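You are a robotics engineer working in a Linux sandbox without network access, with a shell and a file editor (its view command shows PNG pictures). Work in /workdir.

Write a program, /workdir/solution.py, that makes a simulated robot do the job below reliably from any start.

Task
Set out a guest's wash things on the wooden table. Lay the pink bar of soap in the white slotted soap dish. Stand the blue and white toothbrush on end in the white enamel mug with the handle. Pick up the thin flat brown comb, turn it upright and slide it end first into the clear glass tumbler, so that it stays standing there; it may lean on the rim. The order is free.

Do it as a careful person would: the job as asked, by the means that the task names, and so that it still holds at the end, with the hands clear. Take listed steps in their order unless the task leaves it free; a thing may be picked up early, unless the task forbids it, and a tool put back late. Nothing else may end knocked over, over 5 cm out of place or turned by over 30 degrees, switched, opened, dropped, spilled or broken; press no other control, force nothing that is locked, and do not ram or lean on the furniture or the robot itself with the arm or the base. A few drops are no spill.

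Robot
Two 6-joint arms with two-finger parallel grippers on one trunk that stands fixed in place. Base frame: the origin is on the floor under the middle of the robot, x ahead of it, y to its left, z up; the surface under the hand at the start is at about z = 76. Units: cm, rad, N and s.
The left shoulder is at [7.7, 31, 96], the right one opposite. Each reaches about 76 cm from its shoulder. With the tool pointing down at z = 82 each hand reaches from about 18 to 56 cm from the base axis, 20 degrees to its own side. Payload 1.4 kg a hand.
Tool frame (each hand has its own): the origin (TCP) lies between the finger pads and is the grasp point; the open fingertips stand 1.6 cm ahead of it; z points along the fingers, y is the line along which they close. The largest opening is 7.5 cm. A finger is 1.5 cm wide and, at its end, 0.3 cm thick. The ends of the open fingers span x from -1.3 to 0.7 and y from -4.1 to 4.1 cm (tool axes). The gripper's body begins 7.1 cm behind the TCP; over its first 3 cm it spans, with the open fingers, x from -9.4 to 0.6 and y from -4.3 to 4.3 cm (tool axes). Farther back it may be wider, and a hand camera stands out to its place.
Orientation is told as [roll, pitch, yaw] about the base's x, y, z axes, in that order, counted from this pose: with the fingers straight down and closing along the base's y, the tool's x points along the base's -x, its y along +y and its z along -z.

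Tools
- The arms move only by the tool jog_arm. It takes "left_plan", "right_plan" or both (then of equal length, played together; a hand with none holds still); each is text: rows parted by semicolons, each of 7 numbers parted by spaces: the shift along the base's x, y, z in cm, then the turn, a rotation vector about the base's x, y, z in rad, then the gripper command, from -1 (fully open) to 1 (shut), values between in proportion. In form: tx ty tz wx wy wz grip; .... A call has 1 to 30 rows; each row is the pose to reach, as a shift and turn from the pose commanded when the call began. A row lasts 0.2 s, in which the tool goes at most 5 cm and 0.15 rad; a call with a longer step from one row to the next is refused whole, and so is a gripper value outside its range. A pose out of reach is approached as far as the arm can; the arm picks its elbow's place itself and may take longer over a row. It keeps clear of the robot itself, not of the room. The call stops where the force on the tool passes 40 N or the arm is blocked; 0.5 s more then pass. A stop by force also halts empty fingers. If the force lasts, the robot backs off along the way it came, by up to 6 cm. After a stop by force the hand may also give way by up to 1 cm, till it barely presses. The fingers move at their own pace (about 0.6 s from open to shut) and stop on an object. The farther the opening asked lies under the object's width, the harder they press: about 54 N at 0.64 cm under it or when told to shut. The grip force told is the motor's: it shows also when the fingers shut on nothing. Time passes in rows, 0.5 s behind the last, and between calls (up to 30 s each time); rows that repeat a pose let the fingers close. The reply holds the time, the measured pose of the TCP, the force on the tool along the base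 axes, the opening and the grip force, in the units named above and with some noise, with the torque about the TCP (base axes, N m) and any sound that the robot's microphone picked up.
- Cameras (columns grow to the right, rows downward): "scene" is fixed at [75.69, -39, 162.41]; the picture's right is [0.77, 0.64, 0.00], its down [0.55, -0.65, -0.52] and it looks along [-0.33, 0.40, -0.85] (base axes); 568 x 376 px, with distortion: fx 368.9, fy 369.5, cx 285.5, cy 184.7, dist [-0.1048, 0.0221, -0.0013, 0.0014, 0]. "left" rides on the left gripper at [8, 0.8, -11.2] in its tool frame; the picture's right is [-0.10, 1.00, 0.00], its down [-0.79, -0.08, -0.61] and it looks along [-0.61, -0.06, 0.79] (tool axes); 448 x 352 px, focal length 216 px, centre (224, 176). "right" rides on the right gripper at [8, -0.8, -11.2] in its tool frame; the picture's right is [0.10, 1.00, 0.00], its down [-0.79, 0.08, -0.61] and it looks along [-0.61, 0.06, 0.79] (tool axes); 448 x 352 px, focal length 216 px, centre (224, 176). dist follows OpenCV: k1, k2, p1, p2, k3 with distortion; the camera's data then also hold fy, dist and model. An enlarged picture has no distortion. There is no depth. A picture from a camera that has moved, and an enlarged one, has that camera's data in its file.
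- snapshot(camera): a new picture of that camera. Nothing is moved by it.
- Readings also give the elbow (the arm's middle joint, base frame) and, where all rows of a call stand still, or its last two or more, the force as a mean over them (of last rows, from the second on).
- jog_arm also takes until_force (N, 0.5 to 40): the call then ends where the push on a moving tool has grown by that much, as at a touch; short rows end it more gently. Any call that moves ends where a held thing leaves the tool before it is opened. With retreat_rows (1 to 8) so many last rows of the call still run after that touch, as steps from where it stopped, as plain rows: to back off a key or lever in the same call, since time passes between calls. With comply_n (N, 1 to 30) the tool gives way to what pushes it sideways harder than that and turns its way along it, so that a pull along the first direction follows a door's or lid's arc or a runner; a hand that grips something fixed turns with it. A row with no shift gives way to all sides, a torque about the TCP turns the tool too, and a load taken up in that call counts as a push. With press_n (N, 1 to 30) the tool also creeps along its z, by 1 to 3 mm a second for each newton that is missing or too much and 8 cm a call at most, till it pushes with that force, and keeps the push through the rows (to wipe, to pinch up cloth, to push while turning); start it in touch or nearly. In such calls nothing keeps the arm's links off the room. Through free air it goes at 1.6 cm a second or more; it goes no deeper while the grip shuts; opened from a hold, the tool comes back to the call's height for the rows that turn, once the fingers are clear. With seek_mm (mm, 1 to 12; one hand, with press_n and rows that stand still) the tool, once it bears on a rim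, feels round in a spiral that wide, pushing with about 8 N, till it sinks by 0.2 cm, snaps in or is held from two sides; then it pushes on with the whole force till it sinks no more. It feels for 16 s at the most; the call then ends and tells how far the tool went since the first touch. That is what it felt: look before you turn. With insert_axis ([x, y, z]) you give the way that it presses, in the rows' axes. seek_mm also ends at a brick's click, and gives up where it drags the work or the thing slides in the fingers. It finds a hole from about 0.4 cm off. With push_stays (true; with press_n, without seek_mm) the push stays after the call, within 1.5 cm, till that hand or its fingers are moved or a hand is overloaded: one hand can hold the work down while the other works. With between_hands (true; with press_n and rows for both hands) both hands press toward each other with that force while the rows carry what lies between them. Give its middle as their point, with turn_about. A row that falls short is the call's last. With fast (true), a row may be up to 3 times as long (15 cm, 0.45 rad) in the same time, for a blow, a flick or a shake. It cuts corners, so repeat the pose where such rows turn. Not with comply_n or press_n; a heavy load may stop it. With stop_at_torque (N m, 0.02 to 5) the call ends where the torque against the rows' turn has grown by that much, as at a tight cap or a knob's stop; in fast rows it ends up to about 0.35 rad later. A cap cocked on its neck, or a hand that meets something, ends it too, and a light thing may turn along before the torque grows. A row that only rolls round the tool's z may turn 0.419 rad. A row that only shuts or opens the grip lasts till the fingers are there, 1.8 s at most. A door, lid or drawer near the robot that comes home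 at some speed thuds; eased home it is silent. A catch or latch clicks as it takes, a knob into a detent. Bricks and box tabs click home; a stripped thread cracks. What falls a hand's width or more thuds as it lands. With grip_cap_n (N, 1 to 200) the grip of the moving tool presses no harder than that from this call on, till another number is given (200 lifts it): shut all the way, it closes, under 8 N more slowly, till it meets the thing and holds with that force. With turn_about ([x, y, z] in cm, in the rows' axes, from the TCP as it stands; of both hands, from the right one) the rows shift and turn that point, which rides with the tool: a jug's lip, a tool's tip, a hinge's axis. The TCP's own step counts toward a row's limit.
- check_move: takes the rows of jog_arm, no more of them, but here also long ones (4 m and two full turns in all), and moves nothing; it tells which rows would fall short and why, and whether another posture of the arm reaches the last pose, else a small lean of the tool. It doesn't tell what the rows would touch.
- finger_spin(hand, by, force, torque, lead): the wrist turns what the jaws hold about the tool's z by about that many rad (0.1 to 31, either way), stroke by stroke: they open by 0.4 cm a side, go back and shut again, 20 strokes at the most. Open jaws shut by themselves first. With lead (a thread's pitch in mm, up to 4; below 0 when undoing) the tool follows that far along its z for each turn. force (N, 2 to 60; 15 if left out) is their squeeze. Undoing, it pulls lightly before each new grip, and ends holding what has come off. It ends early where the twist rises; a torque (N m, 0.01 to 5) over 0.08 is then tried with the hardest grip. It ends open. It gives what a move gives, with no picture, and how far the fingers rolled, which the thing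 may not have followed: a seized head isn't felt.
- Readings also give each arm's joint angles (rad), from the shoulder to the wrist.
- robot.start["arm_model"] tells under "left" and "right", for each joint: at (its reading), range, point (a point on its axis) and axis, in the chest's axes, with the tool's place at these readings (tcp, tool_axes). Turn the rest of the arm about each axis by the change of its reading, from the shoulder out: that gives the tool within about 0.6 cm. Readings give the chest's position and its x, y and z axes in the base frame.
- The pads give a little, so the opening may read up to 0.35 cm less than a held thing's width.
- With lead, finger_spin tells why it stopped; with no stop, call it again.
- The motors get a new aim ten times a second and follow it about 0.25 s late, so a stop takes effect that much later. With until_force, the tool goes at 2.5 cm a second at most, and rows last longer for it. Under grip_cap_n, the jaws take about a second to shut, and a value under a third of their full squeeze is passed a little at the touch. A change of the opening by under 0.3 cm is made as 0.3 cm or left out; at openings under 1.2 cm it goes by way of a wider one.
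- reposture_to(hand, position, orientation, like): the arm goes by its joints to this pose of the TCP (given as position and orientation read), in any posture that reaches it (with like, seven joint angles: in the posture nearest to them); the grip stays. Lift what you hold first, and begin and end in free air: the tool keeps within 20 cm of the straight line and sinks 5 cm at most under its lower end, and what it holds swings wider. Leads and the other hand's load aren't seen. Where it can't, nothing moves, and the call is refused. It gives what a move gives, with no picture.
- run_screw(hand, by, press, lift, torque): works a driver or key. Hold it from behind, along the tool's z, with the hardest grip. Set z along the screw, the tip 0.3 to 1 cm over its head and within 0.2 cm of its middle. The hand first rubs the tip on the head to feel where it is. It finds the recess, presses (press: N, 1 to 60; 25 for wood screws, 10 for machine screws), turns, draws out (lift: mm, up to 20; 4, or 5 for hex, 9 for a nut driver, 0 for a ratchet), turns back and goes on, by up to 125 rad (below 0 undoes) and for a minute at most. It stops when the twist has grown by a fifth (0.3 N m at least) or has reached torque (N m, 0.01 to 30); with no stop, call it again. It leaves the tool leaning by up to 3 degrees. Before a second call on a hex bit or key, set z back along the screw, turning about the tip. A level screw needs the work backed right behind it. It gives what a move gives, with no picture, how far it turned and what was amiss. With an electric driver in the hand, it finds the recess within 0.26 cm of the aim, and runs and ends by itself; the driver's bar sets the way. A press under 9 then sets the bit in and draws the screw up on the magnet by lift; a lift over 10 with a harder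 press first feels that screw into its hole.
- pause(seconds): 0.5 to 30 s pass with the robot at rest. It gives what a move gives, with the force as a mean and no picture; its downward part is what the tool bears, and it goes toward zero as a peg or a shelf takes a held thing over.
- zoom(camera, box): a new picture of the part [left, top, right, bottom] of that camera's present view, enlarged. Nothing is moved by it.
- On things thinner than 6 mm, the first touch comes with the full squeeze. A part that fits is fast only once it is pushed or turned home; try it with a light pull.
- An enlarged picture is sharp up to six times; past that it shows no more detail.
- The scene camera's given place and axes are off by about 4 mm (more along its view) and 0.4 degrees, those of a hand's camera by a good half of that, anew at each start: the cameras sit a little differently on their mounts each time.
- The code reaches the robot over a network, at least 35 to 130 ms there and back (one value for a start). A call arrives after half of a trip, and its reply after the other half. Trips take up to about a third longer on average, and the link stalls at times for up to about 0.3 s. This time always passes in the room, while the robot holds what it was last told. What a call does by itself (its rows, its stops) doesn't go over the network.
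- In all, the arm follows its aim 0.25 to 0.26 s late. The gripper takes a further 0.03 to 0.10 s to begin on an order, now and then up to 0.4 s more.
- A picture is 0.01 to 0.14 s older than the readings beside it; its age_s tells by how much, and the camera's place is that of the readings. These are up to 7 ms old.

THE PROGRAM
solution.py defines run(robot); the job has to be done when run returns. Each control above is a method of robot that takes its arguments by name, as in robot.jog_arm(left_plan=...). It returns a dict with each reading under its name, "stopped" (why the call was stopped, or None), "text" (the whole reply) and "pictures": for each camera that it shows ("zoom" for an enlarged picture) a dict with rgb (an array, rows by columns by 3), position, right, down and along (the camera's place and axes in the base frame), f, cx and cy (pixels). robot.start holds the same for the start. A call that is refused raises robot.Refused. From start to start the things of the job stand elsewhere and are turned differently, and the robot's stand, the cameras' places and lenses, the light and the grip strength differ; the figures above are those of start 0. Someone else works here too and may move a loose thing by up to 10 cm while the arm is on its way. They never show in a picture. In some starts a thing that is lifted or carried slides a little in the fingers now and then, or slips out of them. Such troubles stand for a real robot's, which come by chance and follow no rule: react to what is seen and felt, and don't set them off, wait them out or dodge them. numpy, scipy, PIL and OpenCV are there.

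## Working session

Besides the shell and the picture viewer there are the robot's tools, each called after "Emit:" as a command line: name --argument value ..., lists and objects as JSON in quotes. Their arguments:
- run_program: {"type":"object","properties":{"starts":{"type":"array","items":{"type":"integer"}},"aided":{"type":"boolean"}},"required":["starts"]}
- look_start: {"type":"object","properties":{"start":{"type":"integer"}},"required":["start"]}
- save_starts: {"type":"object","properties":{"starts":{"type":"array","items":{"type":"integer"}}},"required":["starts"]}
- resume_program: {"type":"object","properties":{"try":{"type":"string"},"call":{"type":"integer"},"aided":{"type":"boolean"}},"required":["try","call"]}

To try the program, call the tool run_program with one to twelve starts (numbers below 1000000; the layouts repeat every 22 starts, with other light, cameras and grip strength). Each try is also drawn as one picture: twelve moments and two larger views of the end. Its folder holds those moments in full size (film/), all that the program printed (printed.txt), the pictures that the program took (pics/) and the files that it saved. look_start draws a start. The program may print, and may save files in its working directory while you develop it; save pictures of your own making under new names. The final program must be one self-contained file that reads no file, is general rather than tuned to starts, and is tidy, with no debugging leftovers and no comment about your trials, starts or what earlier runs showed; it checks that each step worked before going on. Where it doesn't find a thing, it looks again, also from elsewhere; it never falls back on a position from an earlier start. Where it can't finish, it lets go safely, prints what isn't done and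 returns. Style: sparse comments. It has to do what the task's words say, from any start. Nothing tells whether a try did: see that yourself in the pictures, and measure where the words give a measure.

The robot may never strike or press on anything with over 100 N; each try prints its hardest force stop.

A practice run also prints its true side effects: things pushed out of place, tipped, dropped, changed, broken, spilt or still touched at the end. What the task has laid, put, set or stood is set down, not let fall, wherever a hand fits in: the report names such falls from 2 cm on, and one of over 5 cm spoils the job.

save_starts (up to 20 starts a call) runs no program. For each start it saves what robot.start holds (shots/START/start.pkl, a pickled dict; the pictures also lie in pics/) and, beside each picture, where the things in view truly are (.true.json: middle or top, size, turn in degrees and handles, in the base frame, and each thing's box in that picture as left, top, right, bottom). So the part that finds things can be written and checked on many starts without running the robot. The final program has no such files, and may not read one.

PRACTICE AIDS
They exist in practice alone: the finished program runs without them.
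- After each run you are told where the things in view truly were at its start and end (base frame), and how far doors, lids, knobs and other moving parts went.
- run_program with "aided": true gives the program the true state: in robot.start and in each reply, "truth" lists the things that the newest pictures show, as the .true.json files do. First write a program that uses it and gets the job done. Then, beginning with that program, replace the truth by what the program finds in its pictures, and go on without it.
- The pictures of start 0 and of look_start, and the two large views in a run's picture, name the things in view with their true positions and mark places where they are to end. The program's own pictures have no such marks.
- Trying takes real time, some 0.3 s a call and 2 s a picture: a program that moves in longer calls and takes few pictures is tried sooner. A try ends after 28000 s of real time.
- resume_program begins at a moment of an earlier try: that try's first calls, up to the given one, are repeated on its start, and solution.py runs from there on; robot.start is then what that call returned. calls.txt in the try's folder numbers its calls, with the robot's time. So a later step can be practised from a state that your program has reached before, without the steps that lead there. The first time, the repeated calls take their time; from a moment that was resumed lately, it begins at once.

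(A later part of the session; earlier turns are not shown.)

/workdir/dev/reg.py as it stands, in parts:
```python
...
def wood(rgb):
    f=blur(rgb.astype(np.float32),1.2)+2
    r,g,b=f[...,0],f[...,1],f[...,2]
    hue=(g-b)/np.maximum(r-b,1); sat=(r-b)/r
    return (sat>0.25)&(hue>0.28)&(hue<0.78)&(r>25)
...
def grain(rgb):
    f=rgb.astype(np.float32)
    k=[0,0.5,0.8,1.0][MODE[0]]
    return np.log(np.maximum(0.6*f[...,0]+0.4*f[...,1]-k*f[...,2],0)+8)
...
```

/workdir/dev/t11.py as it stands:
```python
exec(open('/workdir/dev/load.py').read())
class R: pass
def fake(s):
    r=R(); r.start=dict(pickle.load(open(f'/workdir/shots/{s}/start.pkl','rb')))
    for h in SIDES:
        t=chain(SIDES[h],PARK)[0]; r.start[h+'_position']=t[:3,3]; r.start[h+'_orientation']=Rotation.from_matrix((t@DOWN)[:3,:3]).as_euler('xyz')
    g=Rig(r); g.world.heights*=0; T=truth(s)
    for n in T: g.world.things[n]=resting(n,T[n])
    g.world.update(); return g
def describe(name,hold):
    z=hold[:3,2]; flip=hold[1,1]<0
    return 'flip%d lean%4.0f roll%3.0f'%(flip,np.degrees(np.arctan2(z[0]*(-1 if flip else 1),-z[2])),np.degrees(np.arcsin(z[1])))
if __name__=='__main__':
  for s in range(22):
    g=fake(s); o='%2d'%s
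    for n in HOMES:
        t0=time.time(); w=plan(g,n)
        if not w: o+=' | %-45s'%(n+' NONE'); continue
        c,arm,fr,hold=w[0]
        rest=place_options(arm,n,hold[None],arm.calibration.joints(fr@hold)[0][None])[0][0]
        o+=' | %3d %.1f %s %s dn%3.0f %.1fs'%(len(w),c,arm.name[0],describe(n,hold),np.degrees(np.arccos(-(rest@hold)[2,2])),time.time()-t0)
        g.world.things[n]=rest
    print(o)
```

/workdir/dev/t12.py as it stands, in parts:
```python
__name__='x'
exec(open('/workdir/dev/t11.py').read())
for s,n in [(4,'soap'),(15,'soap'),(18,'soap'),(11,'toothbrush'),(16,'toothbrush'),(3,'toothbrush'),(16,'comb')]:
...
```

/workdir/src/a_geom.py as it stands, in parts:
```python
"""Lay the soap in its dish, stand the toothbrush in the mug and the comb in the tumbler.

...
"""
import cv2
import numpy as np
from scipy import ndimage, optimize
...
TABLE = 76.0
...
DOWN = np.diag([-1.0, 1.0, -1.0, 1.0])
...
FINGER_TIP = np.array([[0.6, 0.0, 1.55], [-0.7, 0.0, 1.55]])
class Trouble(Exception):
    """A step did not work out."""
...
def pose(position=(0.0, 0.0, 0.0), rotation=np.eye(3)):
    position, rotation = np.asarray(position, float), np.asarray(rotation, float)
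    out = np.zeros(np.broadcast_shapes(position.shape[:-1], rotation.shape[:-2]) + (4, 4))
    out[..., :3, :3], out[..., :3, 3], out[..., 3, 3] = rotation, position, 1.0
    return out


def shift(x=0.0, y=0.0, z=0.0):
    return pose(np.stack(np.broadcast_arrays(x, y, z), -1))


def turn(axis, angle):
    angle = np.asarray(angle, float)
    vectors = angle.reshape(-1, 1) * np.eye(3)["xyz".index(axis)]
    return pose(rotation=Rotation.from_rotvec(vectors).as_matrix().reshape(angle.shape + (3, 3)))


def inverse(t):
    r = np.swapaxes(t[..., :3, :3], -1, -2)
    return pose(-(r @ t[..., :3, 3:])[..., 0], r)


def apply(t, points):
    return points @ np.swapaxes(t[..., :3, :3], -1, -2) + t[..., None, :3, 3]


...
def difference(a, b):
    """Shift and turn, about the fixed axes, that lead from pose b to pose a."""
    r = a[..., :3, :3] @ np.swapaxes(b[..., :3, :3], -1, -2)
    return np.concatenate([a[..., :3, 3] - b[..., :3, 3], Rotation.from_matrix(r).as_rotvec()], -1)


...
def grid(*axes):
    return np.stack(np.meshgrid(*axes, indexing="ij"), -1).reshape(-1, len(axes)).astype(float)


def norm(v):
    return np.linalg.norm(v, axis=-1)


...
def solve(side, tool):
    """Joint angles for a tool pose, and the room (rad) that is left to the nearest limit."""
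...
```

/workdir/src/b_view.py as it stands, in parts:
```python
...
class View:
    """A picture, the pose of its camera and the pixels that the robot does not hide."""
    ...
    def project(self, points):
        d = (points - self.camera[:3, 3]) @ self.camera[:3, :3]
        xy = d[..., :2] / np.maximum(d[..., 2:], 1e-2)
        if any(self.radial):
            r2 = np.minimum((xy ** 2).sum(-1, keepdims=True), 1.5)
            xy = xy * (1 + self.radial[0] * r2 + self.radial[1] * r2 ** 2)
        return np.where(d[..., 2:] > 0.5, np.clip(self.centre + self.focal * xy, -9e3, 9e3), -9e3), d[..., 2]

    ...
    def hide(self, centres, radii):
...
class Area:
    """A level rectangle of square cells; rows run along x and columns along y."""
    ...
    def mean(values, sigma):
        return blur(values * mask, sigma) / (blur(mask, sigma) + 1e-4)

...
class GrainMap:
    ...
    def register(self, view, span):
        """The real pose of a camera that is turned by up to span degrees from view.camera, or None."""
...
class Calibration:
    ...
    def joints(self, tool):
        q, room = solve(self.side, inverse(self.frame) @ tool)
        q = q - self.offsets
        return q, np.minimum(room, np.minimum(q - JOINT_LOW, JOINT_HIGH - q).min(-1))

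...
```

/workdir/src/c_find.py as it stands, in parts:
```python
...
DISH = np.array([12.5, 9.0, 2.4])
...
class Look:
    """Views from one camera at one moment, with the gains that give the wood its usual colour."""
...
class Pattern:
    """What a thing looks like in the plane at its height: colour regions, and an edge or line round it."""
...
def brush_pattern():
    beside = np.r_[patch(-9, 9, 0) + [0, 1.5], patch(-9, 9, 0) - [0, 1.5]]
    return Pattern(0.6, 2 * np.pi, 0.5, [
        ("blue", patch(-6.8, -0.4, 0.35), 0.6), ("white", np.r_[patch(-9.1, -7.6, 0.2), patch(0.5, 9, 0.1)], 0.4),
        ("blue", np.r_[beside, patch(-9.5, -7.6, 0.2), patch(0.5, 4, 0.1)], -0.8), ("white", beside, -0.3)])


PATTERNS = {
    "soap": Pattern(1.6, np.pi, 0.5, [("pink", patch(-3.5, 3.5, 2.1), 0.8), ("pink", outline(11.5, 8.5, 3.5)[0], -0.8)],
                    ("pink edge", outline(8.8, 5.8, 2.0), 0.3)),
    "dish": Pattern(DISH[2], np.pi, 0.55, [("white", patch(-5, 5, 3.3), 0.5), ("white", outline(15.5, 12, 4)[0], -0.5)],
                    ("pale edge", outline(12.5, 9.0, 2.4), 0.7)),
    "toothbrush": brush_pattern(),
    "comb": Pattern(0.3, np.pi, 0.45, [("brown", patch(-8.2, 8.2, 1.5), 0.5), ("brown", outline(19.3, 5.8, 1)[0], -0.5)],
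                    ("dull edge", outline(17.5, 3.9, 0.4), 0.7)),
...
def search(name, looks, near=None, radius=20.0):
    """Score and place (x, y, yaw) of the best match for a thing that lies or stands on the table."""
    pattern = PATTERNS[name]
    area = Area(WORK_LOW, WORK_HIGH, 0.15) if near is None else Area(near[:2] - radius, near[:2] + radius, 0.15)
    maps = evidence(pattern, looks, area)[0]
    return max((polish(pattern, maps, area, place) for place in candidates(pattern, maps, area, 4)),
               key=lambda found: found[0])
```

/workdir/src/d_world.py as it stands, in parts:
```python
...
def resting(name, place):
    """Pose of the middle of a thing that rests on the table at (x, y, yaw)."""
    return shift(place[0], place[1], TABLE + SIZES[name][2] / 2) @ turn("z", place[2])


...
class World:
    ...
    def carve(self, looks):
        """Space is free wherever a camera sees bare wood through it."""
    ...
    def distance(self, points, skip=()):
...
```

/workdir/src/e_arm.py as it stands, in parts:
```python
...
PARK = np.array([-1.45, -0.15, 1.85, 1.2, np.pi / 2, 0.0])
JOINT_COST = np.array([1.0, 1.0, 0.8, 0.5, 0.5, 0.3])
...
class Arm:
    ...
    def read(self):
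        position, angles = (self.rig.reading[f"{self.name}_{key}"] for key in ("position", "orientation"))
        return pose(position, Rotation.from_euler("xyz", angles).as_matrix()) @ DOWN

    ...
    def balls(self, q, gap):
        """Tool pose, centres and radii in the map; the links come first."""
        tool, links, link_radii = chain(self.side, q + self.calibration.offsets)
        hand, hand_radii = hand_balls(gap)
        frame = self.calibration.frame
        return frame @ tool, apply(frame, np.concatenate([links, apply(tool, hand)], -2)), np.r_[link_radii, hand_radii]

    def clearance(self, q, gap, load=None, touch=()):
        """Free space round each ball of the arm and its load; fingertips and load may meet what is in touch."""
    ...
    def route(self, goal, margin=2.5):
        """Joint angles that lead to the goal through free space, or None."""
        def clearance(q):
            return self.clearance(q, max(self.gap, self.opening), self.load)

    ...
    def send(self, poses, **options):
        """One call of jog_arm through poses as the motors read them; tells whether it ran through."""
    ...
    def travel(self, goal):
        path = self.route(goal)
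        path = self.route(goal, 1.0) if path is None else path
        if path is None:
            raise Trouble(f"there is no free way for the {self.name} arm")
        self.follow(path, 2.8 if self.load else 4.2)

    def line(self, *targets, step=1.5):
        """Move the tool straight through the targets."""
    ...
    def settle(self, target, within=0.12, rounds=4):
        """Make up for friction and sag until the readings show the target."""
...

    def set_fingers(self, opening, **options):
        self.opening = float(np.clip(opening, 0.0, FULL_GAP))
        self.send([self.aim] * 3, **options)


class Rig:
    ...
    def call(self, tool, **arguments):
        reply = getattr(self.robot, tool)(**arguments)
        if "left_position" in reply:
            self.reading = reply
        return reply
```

```bash
cd /workdir && cat > src/f_plan.py <<'EOF'

# ---------------------------------------------------------------- choosing grips and ways to set down

OPENINGS = {"soap": 7.5, "toothbrush": 4.0, "comb": 6.8}
RELEASES = {"soap": 6.7, "toothbrush": 4.0, "comb": 6.0}
TILTS = {"toothbrush": 19.0, "comb": 15.0}
APPROACH = 7.0
HALF_TURN = turn("z", np.pi)

# The thing is taken in the pose `frame`, with the tool at `grip` in that frame, and set down at `rest`.
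Way = namedtuple("Way", "cost arm frame grip rest home")


def raised(t, height):
    return shift(z=height) @ t


def grips(name):
    """Tool poses in the thing's frame and their costs. A long thing is to stand on its -x end."""
    leans = np.radians([-32, -24, -16, -8, 0, 8, 16, 24, 32, 39, 45])
    alongs = {"soap": [0, -1, 1], "toothbrush": [2.2, 3.5], "comb": [5.2, 6.5]}[name]
    flip, lean, along = grid([0, np.pi], leans, alongs).T
    tool = turn("z", flip) @ turn("y", -lean) @ DOWN
    if name == "soap":
        return shift(along) @ tool @ shift(0.1, 0.0, -0.7), 1.2 * lean ** 2 + 0.4 * abs(along)
    tips = apply(tool, FINGER_TIP)
    tool = shift(along - tips[..., 0].mean(1), 0.0, -SIZES[name][2] / 2 - tips[..., 2].min(1)) @ tool
    return tool, (2.0 if name == "comb" else 0.7) * np.maximum(lean + 0.2, 0) + 0.2 * (along - alongs[0])


def rests(name, home):
    """Poses of a thing in its home and their costs."""
    floor = shift(*home[:2, 3], TABLE + FLOORS[HOMES[name]])
    if name == "soap":
        steps = [0, -0.12, 0.12, -0.24, 0.24]
        flip, skew, nod, roll = grid([0, np.pi], steps, steps, steps + [-0.36, 0.36]).T
        turned = pose(rotation=home[:3, :3]) @ turn("z", flip + skew) @ turn("y", nod) @ turn("x", roll)
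        height = SOAP[2] / 2 + 2.8 * abs(nod) + 1.4 * abs(roll)
        return floor @ shift(z=height) @ turned, sum(3 * abs(a) + 12 * a ** 2 for a in (skew, 1.3 * nod, roll))
    heading, share, aside = grid(np.arange(36) * np.pi / 18, [1.0, 0.5, 0.0], [0, -0.15, 0.15]).T
    upright = turn("x", aside * (0.6 if name == "comb" else 1.0)) @ turn("y", np.radians(share * TILTS[name] - 90))
    poses = floor @ shift(z=0.25) @ turn("z", heading) @ upright @ shift(SIZES[name][0] / 2)
    return poses, 1.5 * (1 - share) + 7 * abs(aside)


def hover_height(name, home):
    return SIZES[home][2] - FLOORS[home] + 2.5 if home else APPROACH


def withdrawn(name, home, tool):
    return raised(tool @ shift(z=-6.0), 1.0) if home and name != "soap" else raised(tool, 5.0)


def reach_cost(arm, series):
    """Joints along each series of tool poses, and a cost that grows toward the limits."""
    q, room = arm.calibration.joints(np.stack(series, -3))
    return q, np.where(room.min(-1) > 0.04, 0.1 / np.maximum(room.min(-1), 0.04), np.inf)


def crowding(arm, q, gap, load=None, touch=()):
    free = arm.clearance(q, gap, load, touch).min((-2, -1))
    return np.where(free > 0.2, 1.5 / np.maximum(free + 0.3, 0.5) ** 1.5, np.inf)


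def pick_options(arm, name):
    """Grips on a thing where it lies: its frames, the grips, their costs and the joints above them."""
    where = arm.rig.world.things[name]
    holds, costs = grips(name)
    frames = np.repeat([where, where @ HALF_TURN][:1 + (name == "comb")], len(holds), 0)
    holds, costs = np.resize(holds, frames.shape), np.resize(costs, len(frames))
    q, cost = reach_cost(arm, [raised(frames @ holds, height) for height in (APPROACH, 3.0, 0.0)])
    costs = costs + cost + crowding(arm, q, OPENINGS[name], touch=("table", name))
    usable = np.isfinite(costs)
    return frames[usable], holds[usable], costs[usable] + 0.1 * norm((q[usable, 0] - arm.q) * JOINT_COST), q[usable, 0]


def ways(arm, name, picks, places, home):
    """The cheapest workable pairs of a grip and a place to set down, best first."""
    (frames, holds, pick_costs, starts), (poses, place_costs) = picks, places
    i, j = np.indices((len(holds), len(poses))).reshape(2, -1)
    tools, height = poses[j] @ holds[i], hover_height(name, home)
    near = np.isfinite(reach_cost(arm, [tools])[1])
    i, j, tools = i[near], j[near], tools[near]
    q, cost = reach_cost(arm, [raised(tools, height), raised(tools, height / 2), tools, withdrawn(name, home, tools)])
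    cost += pick_costs[i] + place_costs[j] + 0.35 * norm((q[:, 0] - starts[i]) * JOINT_COST)
    order, found = np.argsort(cost)[:np.isfinite(cost).sum()], []
    for part in (order[k:k + 150] for k in range(0, min(len(order), 3000), 150)):
        if found and cost[part[0]] + 0.4 > found[0].cost:
            break
        touch = ("table", home) if home else ("table",)
        total = cost[part] + crowding(arm, q[part, :3], RELEASES[name], (name, inverse(holds[i[part]])[:, None]), touch)
        total += 0.3 * crowding(arm, q[part, 3:], RELEASES[name], touch=(name,))
        found += [Way(c, arm, frames[i[k]], holds[i[k]], poses[j[k]], home) for c, k in zip(total, part) if c < np.inf]
        found.sort(key=lambda way: way.cost)
    return found


def ways_home(name, picks):
    found = [way for arm, options in picks.items()
             for way in ways(arm, name, options, rests(name, arm.rig.world.things[HOMES[name]]), HOMES[name])]
    return sorted(found, key=lambda way: way.cost)


def free_spots(world, name, near):
    """Poses in which a thing would lie on the bare table with room round it, and their costs."""
    places = grid(np.arange(28, 56, 4.5), np.arange(-32, 33, 4.5), np.arange(12) * np.pi / 6)
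    poses = resting(name, places.T)
    points = apply(poses, BALLS[name][0])
    room = world.distance(points, ("table", name)).min(1)
    inland = ndimage.binary_erosion(world.top, iterations=3)[tuple((points[..., :2] - world.area.low).astype(int).T)]
    usable = (room > 4.5) & inland.all(0)
    return poses[usable], (6 / np.maximum(room, 1) + 0.02 * norm(places[:, :2] - near[:2, 3]))[usable]


def way_round(rig, name, picks):
    """The best way to lay a thing somewhere else from where it can be taken home, or None."""
    world, best = rig.world, None
    before = world.things.get(name)
    poses, costs = free_spots(world, name, before if before is not None else next(iter(picks)).tool)
    for heading in np.unique(poses[:, :2, 0].round(2), axis=0):
        alike = norm(poses[:, :2, 0] - heading) < 0.1
        for side in (poses[:, 1, 3] > 10, poses[:, 1, 3] < -10, abs(poses[:, 1, 3]) <= 10):
            places = poses[alike & side], costs[alike & side]
            first = [way for arm, options in picks.items() for way in ways(arm, name, options, places, None)[:1]]
            first = min(first, key=lambda way: way.cost, default=None)
            if first is None or (best and 0.5 * first.cost + 1.5 > best.cost):
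                continue
            world.things[name] = first.rest
            then = ways_home(name, {arm: pick_options(arm, name) for arm in rig.arms})
            if then and (best is None or 0.5 * first.cost + then[0].cost < best.cost):
                best = first._replace(cost=0.5 * first.cost + then[0].cost)
    world.things.pop(name, None)
    if before is not None:
        world.things[name] = before
    return best


def plan(rig, name, picks):
    """Ways to take a thing home or, where that is much easier, to lay it elsewhere first."""
    direct = ways_home(name, picks)
    if direct and direct[0].cost < 5.0:
        return direct
    indirect = way_round(rig, name, picks)
    if indirect and (not direct or indirect.cost + 1.5 < direct[0].cost):
        return [indirect] + direct
    return direct

EOF
python - <<'EOF'
s=open('/workdir/src/a_geom.py').read()
s=s.replace('"""\nimport cv2','"""\nimport copy\nfrom collections import namedtuple\n\nimport cv2')
open('/workdir/src/a_geom.py','w').write(s)
s=open('/workdir/dev/t11.py').read()
a=s.index("if __name__")
s=s[:a]+'''if __name__=='__main__':
  for s in (map(int,sys.argv[1:]) if sys.argv[1:] else range(22)):
    g=fake(s); o='%2d'%s; g.world.top=g.world.area.points(0)[...,0]>22
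    for n in HOMES:
      for k in range(2):
        t0=time.time(); w=plan(g,n,{a:pick_options(a,n) for a in g.arms})
        if not w: o+=' | %-45s'%(n+' NONE'); break
        w=w[0]
        o+=' | %.1f %s %s dn%3.0f %.1fs'%(w.cost,w.arm.name[0],describe(n,w.grip)[:14],np.degrees(np.arccos(-(w.rest@w.grip)[2,2])),time.time()-t0)
        if n=='soap': o+=' t%2.0f'%np.degrees(np.arccos(w.rest[2,2]))
        g.world.things[n]=w.rest
        if w.home: break
        o+=' RELAY %s'%w.rest[:2,3]
    print(o)
'''
open('/workdir/dev/t11.py','w').write(s)
EOF
python dev/t11.py
```

```text
 0 | 2.6 l flip0 lean  45 dn 45 0.1s t 0 | 1.0 r flip0 lean -16 dn 55 0.1s | 1.3 l flip0 lean  -8 dn 67 0.2s
 1 | 1.9 l flip0 lean  24 dn 24 0.2s tnan | 1.5 r flip0 lean -16 dn 55 0.1s | 1.3 l flip0 lean  -8 dn 67 0.2s
 2 | 1.9 l flip0 lean  32 dn 32 0.2s t 0 | 1.0 r flip0 lean -16 dn 55 0.1s | 1.8 r flip0 lean -16 dn 59 0.2s
 3 | 2.1 r flip1 lean  39 dn 39 0.2s tnan | 4.4 r flip1 lean   8 dn 63 0.1s | 1.2 l flip0 lean  -8 dn 67 0.2s
 4 | 5.0 l flip1 lean  24 dn 31 0.2s t21 | 1.3 r flip0 lean  -8 dn 63 0.1s | 1.4 l flip0 lean  -8 dn 67 0.2s
 5 | 3.2 l flip1 lean  16 dn 21 0.1s t14 | 3.4 r flip1 lean   8 dn 63 0.1s | 1.2 l flip0 lean -16 dn 59 0.2s
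 6 | 2.4 l flip1 lean  45 dn 45 0.1s t 0 | 1.7 r flip0 lean   0 dn 71 0.1s | 1.2 l flip0 lean  -8 dn 67 0.2s
 7 | 1.8 l flip0 lean  24 dn 24 0.1s t 0 | 2.6 r flip0 lean   8 dn 79 0.1s | 1.1 l flip0 lean -16 dn 59 0.2s
 8 | 1.7 l flip1 lean  24 dn 24 0.1s t 0 | 1.7 r flip0 lean -16 dn 55 0.1s | 1.2 l flip0 lean -16 dn 59 0.2s
 9 | 1.5 l flip0 lean  24 dn 24 0.1s t 0 | 1.1 r flip0 lean -16 dn 55 0.1s | 1.1 l flip0 lean -16 dn 59 0.2s
10 | 2.2 l flip1 lean  39 dn 39 0.1s t 0 | 1.1 r flip0 lean -16 dn 55 0.1s | 1.6 l flip0 lean  -8 dn 67 0.2s
11 | 1.3 l flip1 lean  16 dn 16 0.1s t 0 | 2.5 r flip1 lean -24 dn 24 0.8s RELAY [ 32.5 -32. ] | 1.2 r flip0 lean -24 dn 47 0.1s | 1.8 l flip0 lean  -8 dn 67 0.2s
12 | 2.3 l flip1 lean  -0 dn  7 0.1s t 7 | 1.3 r flip0 lean -24 dn 47 0.1s | 1.1 l flip0 lean -16 dn 59 0.2s
13 | 2.2 l flip1 lean   8 dn 11 0.1s t 7 | 1.2 r flip0 lean  -8 dn 63 0.2s | 1.2 l flip0 lean -16 dn 59 0.1s
14 | 2.4 l flip0 lean  45 dn 45 0.1s t 0 | 1.2 r flip0 lean -16 dn 55 0.1s | 1.3 l flip0 lean  -8 dn 67 0.2s
15 | 5.4 l flip0 lean  45 dn 53 5.0s t15 | 2.1 r flip0 lean   8 dn 79 0.1s | 1.3 l flip0 lean -16 dn 59 0.1s
16 | 1.9 l flip0 lean  32 dn 32 0.2s t 0 | 2.3 r flip1 lean  -8 dn  8 1.0s RELAY [ 32.5 -32. ] | 1.2 r flip0 lean -16 dn 55 0.1s | 4.3 l flip0 lean   0 dn 75 0.1s
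17 | 3.3 l flip0 lean  45 dn 45 0.1s t 0 | 4.3 r flip1 lean  16 dn 55 0.1s | 1.2 l flip0 lean -16 dn 59 0.2s
18 | 4.6 l flip1 lean  45 dn 47 0.1s t14 | 1.7 r flip0 lean   0 dn 71 0.1s | 1.6 l flip0 lean   0 dn 75 0.2s
19 | 3.1 l flip1 lean  45 dn 45 0.1s t 7 | 3.1 r flip0 lean -24 dn 57 0.1s | 1.0 l flip0 lean -16 dn 59 0.2s
20 | 2.8 l flip0 lean  39 dn 39 0.1s t 0 | 1.2 r flip0 lean -16 dn 55 0.1s | 1.9 l flip0 lean  -8 dn 67 0.2s
21 | 2.1 l flip1 lean  -0 dn  7 0.1s t 7 | 1.2 r flip0 lean  -8 dn 63 0.1s | 1.3 l flip0 lean  -8 dn 67 0.2s/workdir/dev/t11.py:22: RuntimeWarning: invalid value encountered in arccos
  if n=='soap': o+=' t%2.0f'%np.degrees(np.arccos(w.rest[2,2]))
```

```bash
cd /workdir && cat > src/g_eyes.py <<'EOF'

# ---------------------------------------------------------------- looking

SIGHT = np.array([-0.34, 0.0, 0.94])
HAND_CAMERA = np.array([8.0, 0.0, -11.2])


def surroundings(where, radius, height):
    return grid([-radius, radius], [-radius, radius], [0, height]) + [*where[:2, 3], TABLE]


class Eyes:
    def __init__(self, rig):
        self.rig, self.overview = rig, View(rig.robot.start["pictures"]["scene"])
        self.grain = self.scene_gains = None

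    def view(self, picture, camera=None):
        view = View(picture)
        view.camera = view.camera if camera is None else camera
        for arm in self.rig.arms:
            view.hide(*arm.balls(arm.q, arm.gap)[1:])
        return view

    def bare(self, view):
        """A copy of a view without the things that could be taken for wood."""
        view, things = copy.copy(view), self.rig.world.things
        view.clear = view.clear.copy()
        if "comb" in things:
            view.hide(apply(things["comb"], BALLS["comb"][0]), np.full(len(BALLS["comb"][0]), 1.3))
        if "tumbler" in things:
            view.hide(apply(things["tumbler"], grid([0], [0], [-3, 0, 3])), np.full(3, 4.4))
        for arm in self.rig.arms:
            if arm.load:
                points = apply(arm.tool @ arm.load[1], BALLS[arm.load[0]][0])
                view.hide(points, np.full(len(points), BALLS[arm.load[0]][1] + 0.6))
        return view

    def zoom(self, low, size):
        low = np.clip(low, 0, self.overview.size - size)
        box = [int(value) for value in (*low, *(low + size))]
        return self.view(self.rig.call("zoom", camera="scene", box=box)["pictures"]["zoom"])

    def whole_table(self):
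        overview = self.overview
        marks = overview.project(grid(np.linspace(12, 84, 20), np.linspace(-55, 50, 20), [TABLE]))[0]
        size = overview.size * min(0.11 * overview.focal[0] / norm(overview.camera[:3, 3] - [45, 0, TABLE]), 1.0)
        low, high = np.clip([marks.min(0), marks.max(0)], 0, overview.size)
        steps = [np.linspace(a, b - s, max(int(np.ceil((b - a - s) / (0.9 * s))), 0) + 1) for a, b, s in zip(low, high, size)]
        look = Look([self.zoom(corner, size) for corner in grid(*steps)
                     if ((marks > corner) & (marks < corner + size)).all(1).sum() > 3], self.scene_gains)
        self.scene_gains = look.gains
        return look

    def scene(self, points):
        marks = self.overview.project(points)[0]
        size = self.overview.size * np.clip((np.ptp(marks, axis=0) / self.overview.size).max(), 1 / 6, 0.6)
        return Look([self.zoom((marks.min(0) + marks.max(0) - size) / 2, size)], self.scene_gains)

    def hand(self, arm):
        """A picture from a hand, placed by the wood grain where possible, which also calibrates the arm."""
        picture, calibration = self.rig.call("snapshot", camera=arm.name)["pictures"][arm.name], arm.calibration
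        seat = inverse(arm.read()) @ View(picture).camera
        view = self.view(picture, arm.tool @ calibration.mount @ seat)
        camera = self.grain.register(self.bare(view), 5 if len(calibration.samples) > 1 else 11)
        error = np.full(6, np.inf) if camera is None else difference(camera, view.camera)
        placed = (norm(error[:3]) < 1.5 and norm(error[3:]) < 0.06) if len(calibration.samples) > 2 else camera is not None
        if placed:
            calibration.add(arm.q, camera @ inverse(seat))
            view.camera = camera
        return Look([view]) if placed or len(calibration.samples) > 2 else None

    def blocked(self, eyes, points, centres, radii):
        """The share of points that the balls hide from each eye."""
        ray = points - eyes[..., None, :]
        along = np.clip((centres[..., None, :, :] - eyes[..., None, None, :]) @ ray[..., None] / (ray ** 2).sum(-1)[..., None, None], 0, 1)
        nearest = eyes[..., None, None, :] + along * ray[..., None, :]
        return (norm(nearest - centres[..., None, :, :]) < radii).any(-1).mean(-1)

    def watch(self, point, arms, slope=0.0):
        """Bring a free hand's camera to bear on a point, at about slope rad off the vertical; gives the look."""
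        yaw, lean, distance = grid(np.arange(24) * np.pi / 12, np.radians([-20, -5, 10, 25, 40]), [23, 28, 34]).T
        tools = turn("z", yaw) @ turn("y", -lean) @ DOWN
        eyes = point - distance[:, None] * (tools[:, :3, :3] @ SIGHT)
        tools[:, :3, 3] = eyes - tools[:, :3, :3] @ HAND_CAMERA
        options = []
        for arm in arms:
            other = self.rig.other(arm)
            q, cost = reach_cost(arm, [tools])
            free = arm.clearance(q[:, 0], FULL_GAP).min(-1)
            cost += 1.5 * abs(lean + 0.35 - slope) + 0.04 * distance + 0.3 * norm((q[:, 0] - arm.q) * JOINT_COST)
            cost += 5 * self.blocked(eyes, point + grid([-3, 3], [-3, 3], [0]), *other.balls(other.q, other.gap)[1:])
            options += [(c, arm, joints) for c, joints in zip(np.where(free > 3, cost, np.inf), q[:, 0]) if c < np.inf]
        for _, arm, joints in sorted(options, key=lambda option: option[0])[:4]:
            if arm.route(joints) is not None:
                arm.travel(joints)
                arm.rest()
                return self.hand(arm)
        return None

EOF
cat > src/h_job.py <<'EOF'

# ---------------------------------------------------------------- the job

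SURVEY = [(25, 22, 101, -10, 0), (33, 12, 97, -95, -5), (50, 14, 98, -20, 22), (42, 22, 97, 65, 12)]
SQUEEZE = {"soap": 30, "toothbrush": 30, "comb": 30}


def apart(name, a, b):
    """How far the ends of a thing move between two of its poses."""
    ends = grid([-0.5, 0.5], [0], [0]) * SIZES[name] * (PATTERNS[name].period > 0)
    turns = [np.eye(4)] + [HALF_TURN] * (PATTERNS[name].period == np.pi)
    return min(norm(apply(a, ends) - apply(b @ t, ends)).max() for t in turns)


class Job:
    def __init__(self, robot):
        self.rig = Rig(robot)
        self.eyes, self.world, self.arms = Eyes(self.rig), self.rig.world, self.rig.arms

    def park(self, *arms):
        for arm in arms:
            if norm(arm.q - PARK) > 0.15:
                arm.travel(PARK)

    def locate(self, name, looks, near=None, radius=20.0):
        looks = [look for look in looks if look]
        score, place = search(name, looks, near if near is None else near[:2, 3], radius)
        if score < PATTERNS[name].least:
            return False
        self.world.things[name] = resting(name, place)
        return True

    def survey(self):
        self.park(*self.arms)
        looks = [self.eyes.whole_table()]
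        for name in ("comb", "tumbler"):
            self.locate(name, looks)
        self.eyes.grain = GrainMap([self.eyes.bare(view) for view in looks[0].views])
        known, self.world.things = self.world.things, {}
        for arm in self.arms:
            for x, y, z, yaw, lean in SURVEY:
                tool = shift(x, y * arm.side, z) @ turn("z", np.radians(yaw) * arm.side) @ turn("y", -np.radians(lean)) @ DOWN
                arm.travel(solve(arm.side, tool)[0])
                arm.rest()
                looks.append(self.eyes.hand(arm))
            self.park(arm)
        looks = [look for look in looks if look]
        for name in SIZES:
            self.locate(name, looks)
        for x, y in grid([22, 40, 58], [-8, -28, 12]):
            for name in SIZES.keys() - self.world.things.keys():
                looks.append(self.eyes.watch(np.array([x, y, TABLE + 5]), [self.arms[int(y < 0)]]))
                self.park(self.arms[int(y < 0)])
                self.locate(name, looks[-1:])
        self.world.carve([look for look in looks if look])

    def touch_down(self, arm, target):
        arm.line(raised(target, 0.5), step=1.0)
        arm.settle(raised(target, 0.5))
        for _ in range(8):
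            arm.send([raised(arm.aim, -0.2)] * 2)

    def pick(self, name):
        for _ in range(4):
            way = plan(self.rig, name, {arm: pick_options(arm, name) for arm in self.arms})[0]
            arm, before = way.arm, self.world.things[name]
            self.park(self.rig.other(arm))
            arm.opening = OPENINGS[name]
            above = raised(way.frame @ way.grip, APPROACH)
            arm.travel(arm.calibration.joints(above)[0])
            arm.settle(above, 0.4, 1)
            looks = [self.eyes.hand(arm), self.eyes.scene(surroundings(before, 18, 3))]
            if not self.locate(name, looks, before):
                raise Trouble("lost")
            now = self.world.things[name]
            if apart(name, now, before) < 1.5:
                break
        frame = now if now[:3, 0] @ way.frame[:3, 0] > 0 else now @ HALF_TURN
        target = frame @ way.grip
        arm.line(raised(target, APPROACH - 1.0), raised(target, SIZES[name][2] + 0.8), step=2.0)
        arm.settle(raised(target, SIZES[name][2] + 0.8))
        self.eyes.hand(arm), self.eyes.scene(surroundings(before, 12, 3))
        if name == "soap":
            arm.line(target, step=1.0)
            arm.settle(target)
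        else:
            self.touch_down(arm, target)
        arm.set_fingers(0.0, grip_cap_n=SQUEEZE[name])
        arm.load = name, inverse(way.grip)
        del self.world.things[name]
        arm.line(raised(target, APPROACH))
        self.eyes.hand(arm), self.eyes.scene(apply(arm.tool @ arm.load[1], grid([-11, 11], [-5, 5], [-5, 5])))
        return way

    def place(self, name, way):
        arm, height = way.arm, hover_height(name, way.home)
        target = way.rest @ way.grip
        arm.travel(arm.calibration.joints(raised(target, height))[0])
        arm.settle(raised(target, height), 0.4, 1)
        self.eyes.hand(arm), self.eyes.scene(apply(arm.tool @ arm.load[1], grid([-11, 11], [-5, 5], [-5, 5])))
        if way.home:
            before = self.world.things[way.home]
            self.locate(way.home, [self.eyes.scene(surroundings(before, 16, 9))], before)
            target = shift(*(self.world.things[way.home] - before)[:3, 3]) @ target
        arm.line(raised(target, height - 1.5))
        arm.settle(raised(target, height - 1.5))
        arm.line(target)
        arm.settle(target, 0.2, 2)
        self.eyes.scene(apply(arm.tool @ arm.load[1], grid([-11, 11], [-5, 5], [-5, 5])))
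        self.world.things[name], arm.load = target @ arm.load[1], None
        arm.set_fingers(RELEASES[name])
        arm.line(withdrawn(name, way.home, target))
        self.eyes.hand(arm), self.eyes.scene(apply(self.world.things[name], grid([-11, 11], [-8, 8], [-8, 8])))

    def run(self):
        self.survey()
        for name in HOMES:
            for _ in range(2):
                try:
                    way = self.pick(name)
                    self.place(name, way)
                except Trouble as trouble:
                    print(trouble)
                    return
                if way.home:
                    break
        self.park(*self.arms)
        self.eyes.whole_table()


def run(robot):
    Job(robot).run()
EOF
python - <<'EOF'
s=open('/workdir/src/e_arm.py').read()
s=s.replace('''    def set_fingers(''','''    def rest(self):
        self.send([self.aim])

    def set_fingers(''')
open('/workdir/src/e_arm.py','w').write(s)
s=open('/workdir/src/c_find.py').read()
s=s.replace('Pattern(0.6, 2 * np.pi, 0.5,','Pattern(0.6, 2 * np.pi, 0.6,').replace('Pattern(1.6, np.pi, 0.5,','Pattern(1.6, np.pi, 0.6,').replace('Pattern(DISH[2], np.pi, 0.55,','Pattern(DISH[2], np.pi, 0.8,').replace('Pattern(0.3, np.pi, 0.45,','Pattern(0.3, np.pi, 0.6,')
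s=s.replace('''area = Area(WORK_LOW, WORK_HIGH, 0.15) if''','''area = Area((13.0, -52.0), (80.0, 50.0), 0.15) if''')
open('/workdir/src/c_find.py','w').write(s)
EOF
cat > dev/hook.py <<'EOF'


# ======== practice hook
import pickle as _pk, time as _tm, traceback as _tb
np.set_printoptions(precision=2, suppress=True, linewidth=200)
_LOG = open('log.txt', 'w'); _SHOTS = []; _N = [0]; _JOB = [None]
def _log(*a):
    print(*a, file=_LOG, flush=True)
def _truth(reply):
    t = reply.get('truth') or []
    t = t.get('things', []) if isinstance(t, dict) else t
    return {x['name']: (x['centre'], x.get('yaw'), x.get('tilt')) for x in t if 'centre' in x and x['name'] in ('bar of soap', 'soap dish', 'toothbrush', 'enamel mug', 'comb', 'tumbler')}
_call = Rig.call
def _mycall(self, tool, **kw):
    r = _call(self, tool, **kw); _N[0] += 1
    if tool == 'jog_arm':
        h = 'left' if 'left_plan' in kw else 'right'; a = self.arms[h == 'right']
        rows = kw[h + '_plan'].split(';')
        _log('  #%d t%.1f %s n%d %s d=%s tool=%s F=%s gap %.2f gf %.0f %s %s' % (_N[0], r['time_s'], h[0], len(rows), {k: v for k, v in kw.items() if 'plan' not in k} or '', np.array(rows[-1].split(), float)[:3], a.tool[:3, 3], np.array(r[h + '_contact_force']).round(0), r[h + '_finger_gap'], r[h + '_grip_force'], r['stopped'] or '', {k: v for k, v in r.items() if not k.startswith(('left_', 'right_', 'chest', 'time', 'stopped', 'text', 'pictures', 'truth'))} or ''))
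        if 'out of reach' in r['text']: _log('   !! ', r['text'][-300:])
    else:
        self._truth = _truth(r)
    return r
Rig.call = _mycall
def _wrap(cls, name, show):
    f = getattr(cls, name) if cls else globals()[name]
    def g(*a, **k):
        t = _tm.process_time(); out = f(*a, **k)
        s = show(out, *a, **k)
        if s: _log('%s %s (%.1fs)' % (name, s, _tm.process_time() - t))
        return out
    setattr(cls, name, g) if cls else globals().__setitem__(name, g)
def _keep(kind, eyes, look):
    if look is None: return 'None'
    rig = eyes.rig
    _SHOTS.append(dict(kind=kind, n=_N[0], gains=look.gains, views=[dict(rgb=v.rgb.astype(np.uint8), clear=v.clear > 0, camera=v.camera, focal=v.focal, centre=v.centre) for v in look.views], things=dict(rig.world.things),
        arms=[dict(tool=a.tool, load=a.load, gap=a.gap, mount=a.calibration.mount) for a in rig.arms], truth=rig._truth))
    return '[%d] #%d %s' % (len(_SHOTS) - 1, _N[0], kind)
_wrap(Eyes, 'hand', lambda o, s, arm: _keep(arm.name, s, o))
_wrap(Eyes, 'scene', lambda o, s, p: _keep('scene', s, o))
_wrap(Eyes, 'whole_table', lambda o, s: _keep('table', s, o))
_wrap(GrainMap, 'register', lambda o, s, v, span: 'FAIL' if o is None else str(difference(o, v.camera) * [1, 1, 1, 57, 57, 57]))
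_wrap(None, 'search', lambda o, name, *a, **k: '%s %.2f %s' % (name, o[0], o[1] * [1, 1, 57.3]))
def _way(w):
    z = w.grip[:3, 2]; flip = w.grip[1, 1] < 0
    return '%.1f %s flip%d lean %.0f along %.1f -> %s %s dn %.0f' % (w.cost, w.arm.name, flip, np.degrees(np.arctan2(z[0] * (-1 if flip else 1), -z[2])), w.grip[0, 3], w.home, w.rest[:3, 3], np.degrees(np.arccos(-(w.rest @ w.grip)[2, 2])))
_wrap(None, 'plan', lambda o, rig, name, *a: '==== %s %s' % (name, _way(o[0]) if o else 'NONE'))
_wrap(Arm, 'settle', lambda o, s, t, *a, **k: str(difference(s.tool, t) * [1, 1, 1, 57, 57, 57]))
_wrap(Arm, 'route', lambda o, s, *a, **k: 'NONE' if o is None else '')
for _n in ('fit',):
    if _n in globals(): _wrap(None, _n, lambda o, name, *a, **k: '%s %.2f' % (name, o[0]))
_run = run
def run(robot):
    try:
        _run(robot)
    except Exception:
        _log(_tb.format_exc()); raise
    finally:
        _pk.dump(_SHOTS, open('shots.pkl', 'wb'))
EOF
cat > build.sh <<'EOF'
#!/bin/bash
cd /workdir
if [ "$1" = final ]; then cat src/*.py > solution.py; else cat src/*.py dev/hook.py $1 > solution.py; fi
python -m py_compile solution.py && wc -l solution.py; rm -rf __pycache__; df -h /workdir | tail -1
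EOF
chmod +x build.sh; ./build.sh
```

```text
1257 solution.py
/dev/vda        252G  1.9G   80G   3% /
```

Emit:
run_program --starts '[0]' --aided true

```text
start 0: the program ran to its end; ended at 196 s after 165 calls; force stops 0; side effects: none; picture: runs/009_start0/film.png
truly, at the start (base frame, cm): bar of soap middle [58.4, 22.8, 77.5], turned -79.0 degrees; soap dish top [61.2, 0.7, 77.0], turned -6.0 degrees; toothbrush middle [39.5, -26.6, 76.8], turned -84.0 degrees; mug top [58.5, -27.4, 76.4], turned -179.0 degrees; comb middle [34.1, 13.7, 76.2], turned 7.0 degrees; tumbler middle [35.6, -2.4, 80.6], turned -108.0 degrees; enamel mug middle [57.0, -27.4, 80.0], turned -179.0 degrees; wipes pack flap middle [42.7, -50.3, 79.7], turned to -0.0 degrees (shut 0.0, open 176.0); nail brush middle [53.0, 54.0, 77.7], turned -15.0 degrees; sponge middle [55.0, 42.0, 77.6]; wipes pack middle [42.7, -50.4, 77.8], turned -170.0 degrees; wet wipe middle [42.8, -50.8, 78.3], its own corners [[50.8, -44.2, 78.3], [33.0, -47.2, 78.3], [33.7, -50.9, 78.4], [51.4, -47.9, 78.4]], 66% lying open; soap dish middle [61.2, 0.7, 77.2], turned -6.0 degrees
truly, at the end (base frame, cm): bar of soap middle [61.0, 0.9, 78.4], turned -6.0 degrees; soap dish top [61.2, 0.7, 77.0], turned -5.0 degrees; toothbrush middle [61.1, -27.2, 83.8], turned 11.0 degrees; mug top [58.5, -27.4, 76.4], turned -179.0 degrees; comb middle [36.1, -4.8, 84.6], turned -79.0 degrees; wipes pack flap middle [42.7, -50.3, 79.7], turned to -0.0 degrees (shut 0.0, open 176.0); wet wipe middle [42.8, -50.8, 78.3], its own corners [[50.8, -44.2, 78.3], [33.0, -47.2, 78.3], [33.7, -50.9, 78.4], [51.4, -47.9, 78.4]], 66% lying open; wipes pack middle [42.7, -50.4, 77.8], turned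 -170.0 degrees
truly, parts that move: wipes pack flap turns from 0 (shut) to 176 (open) degrees: -0 at the start, -0 to -0 on the way, -0 at the end; shampoo bottle lid turns from 0 (shut) to 150 (open) degrees: -0 at the start, -0 to -0 on the way, -0 at the end; soap pump slides from 0 (shut) to 13 (open) mm: -0 at the start, -0 to -0 on the way, -0 at the end; body wash bottle lid turns from 0 (shut) to 150 (open) degrees: -0 at the start, -0 to -0 on the way, -0 at the end
```

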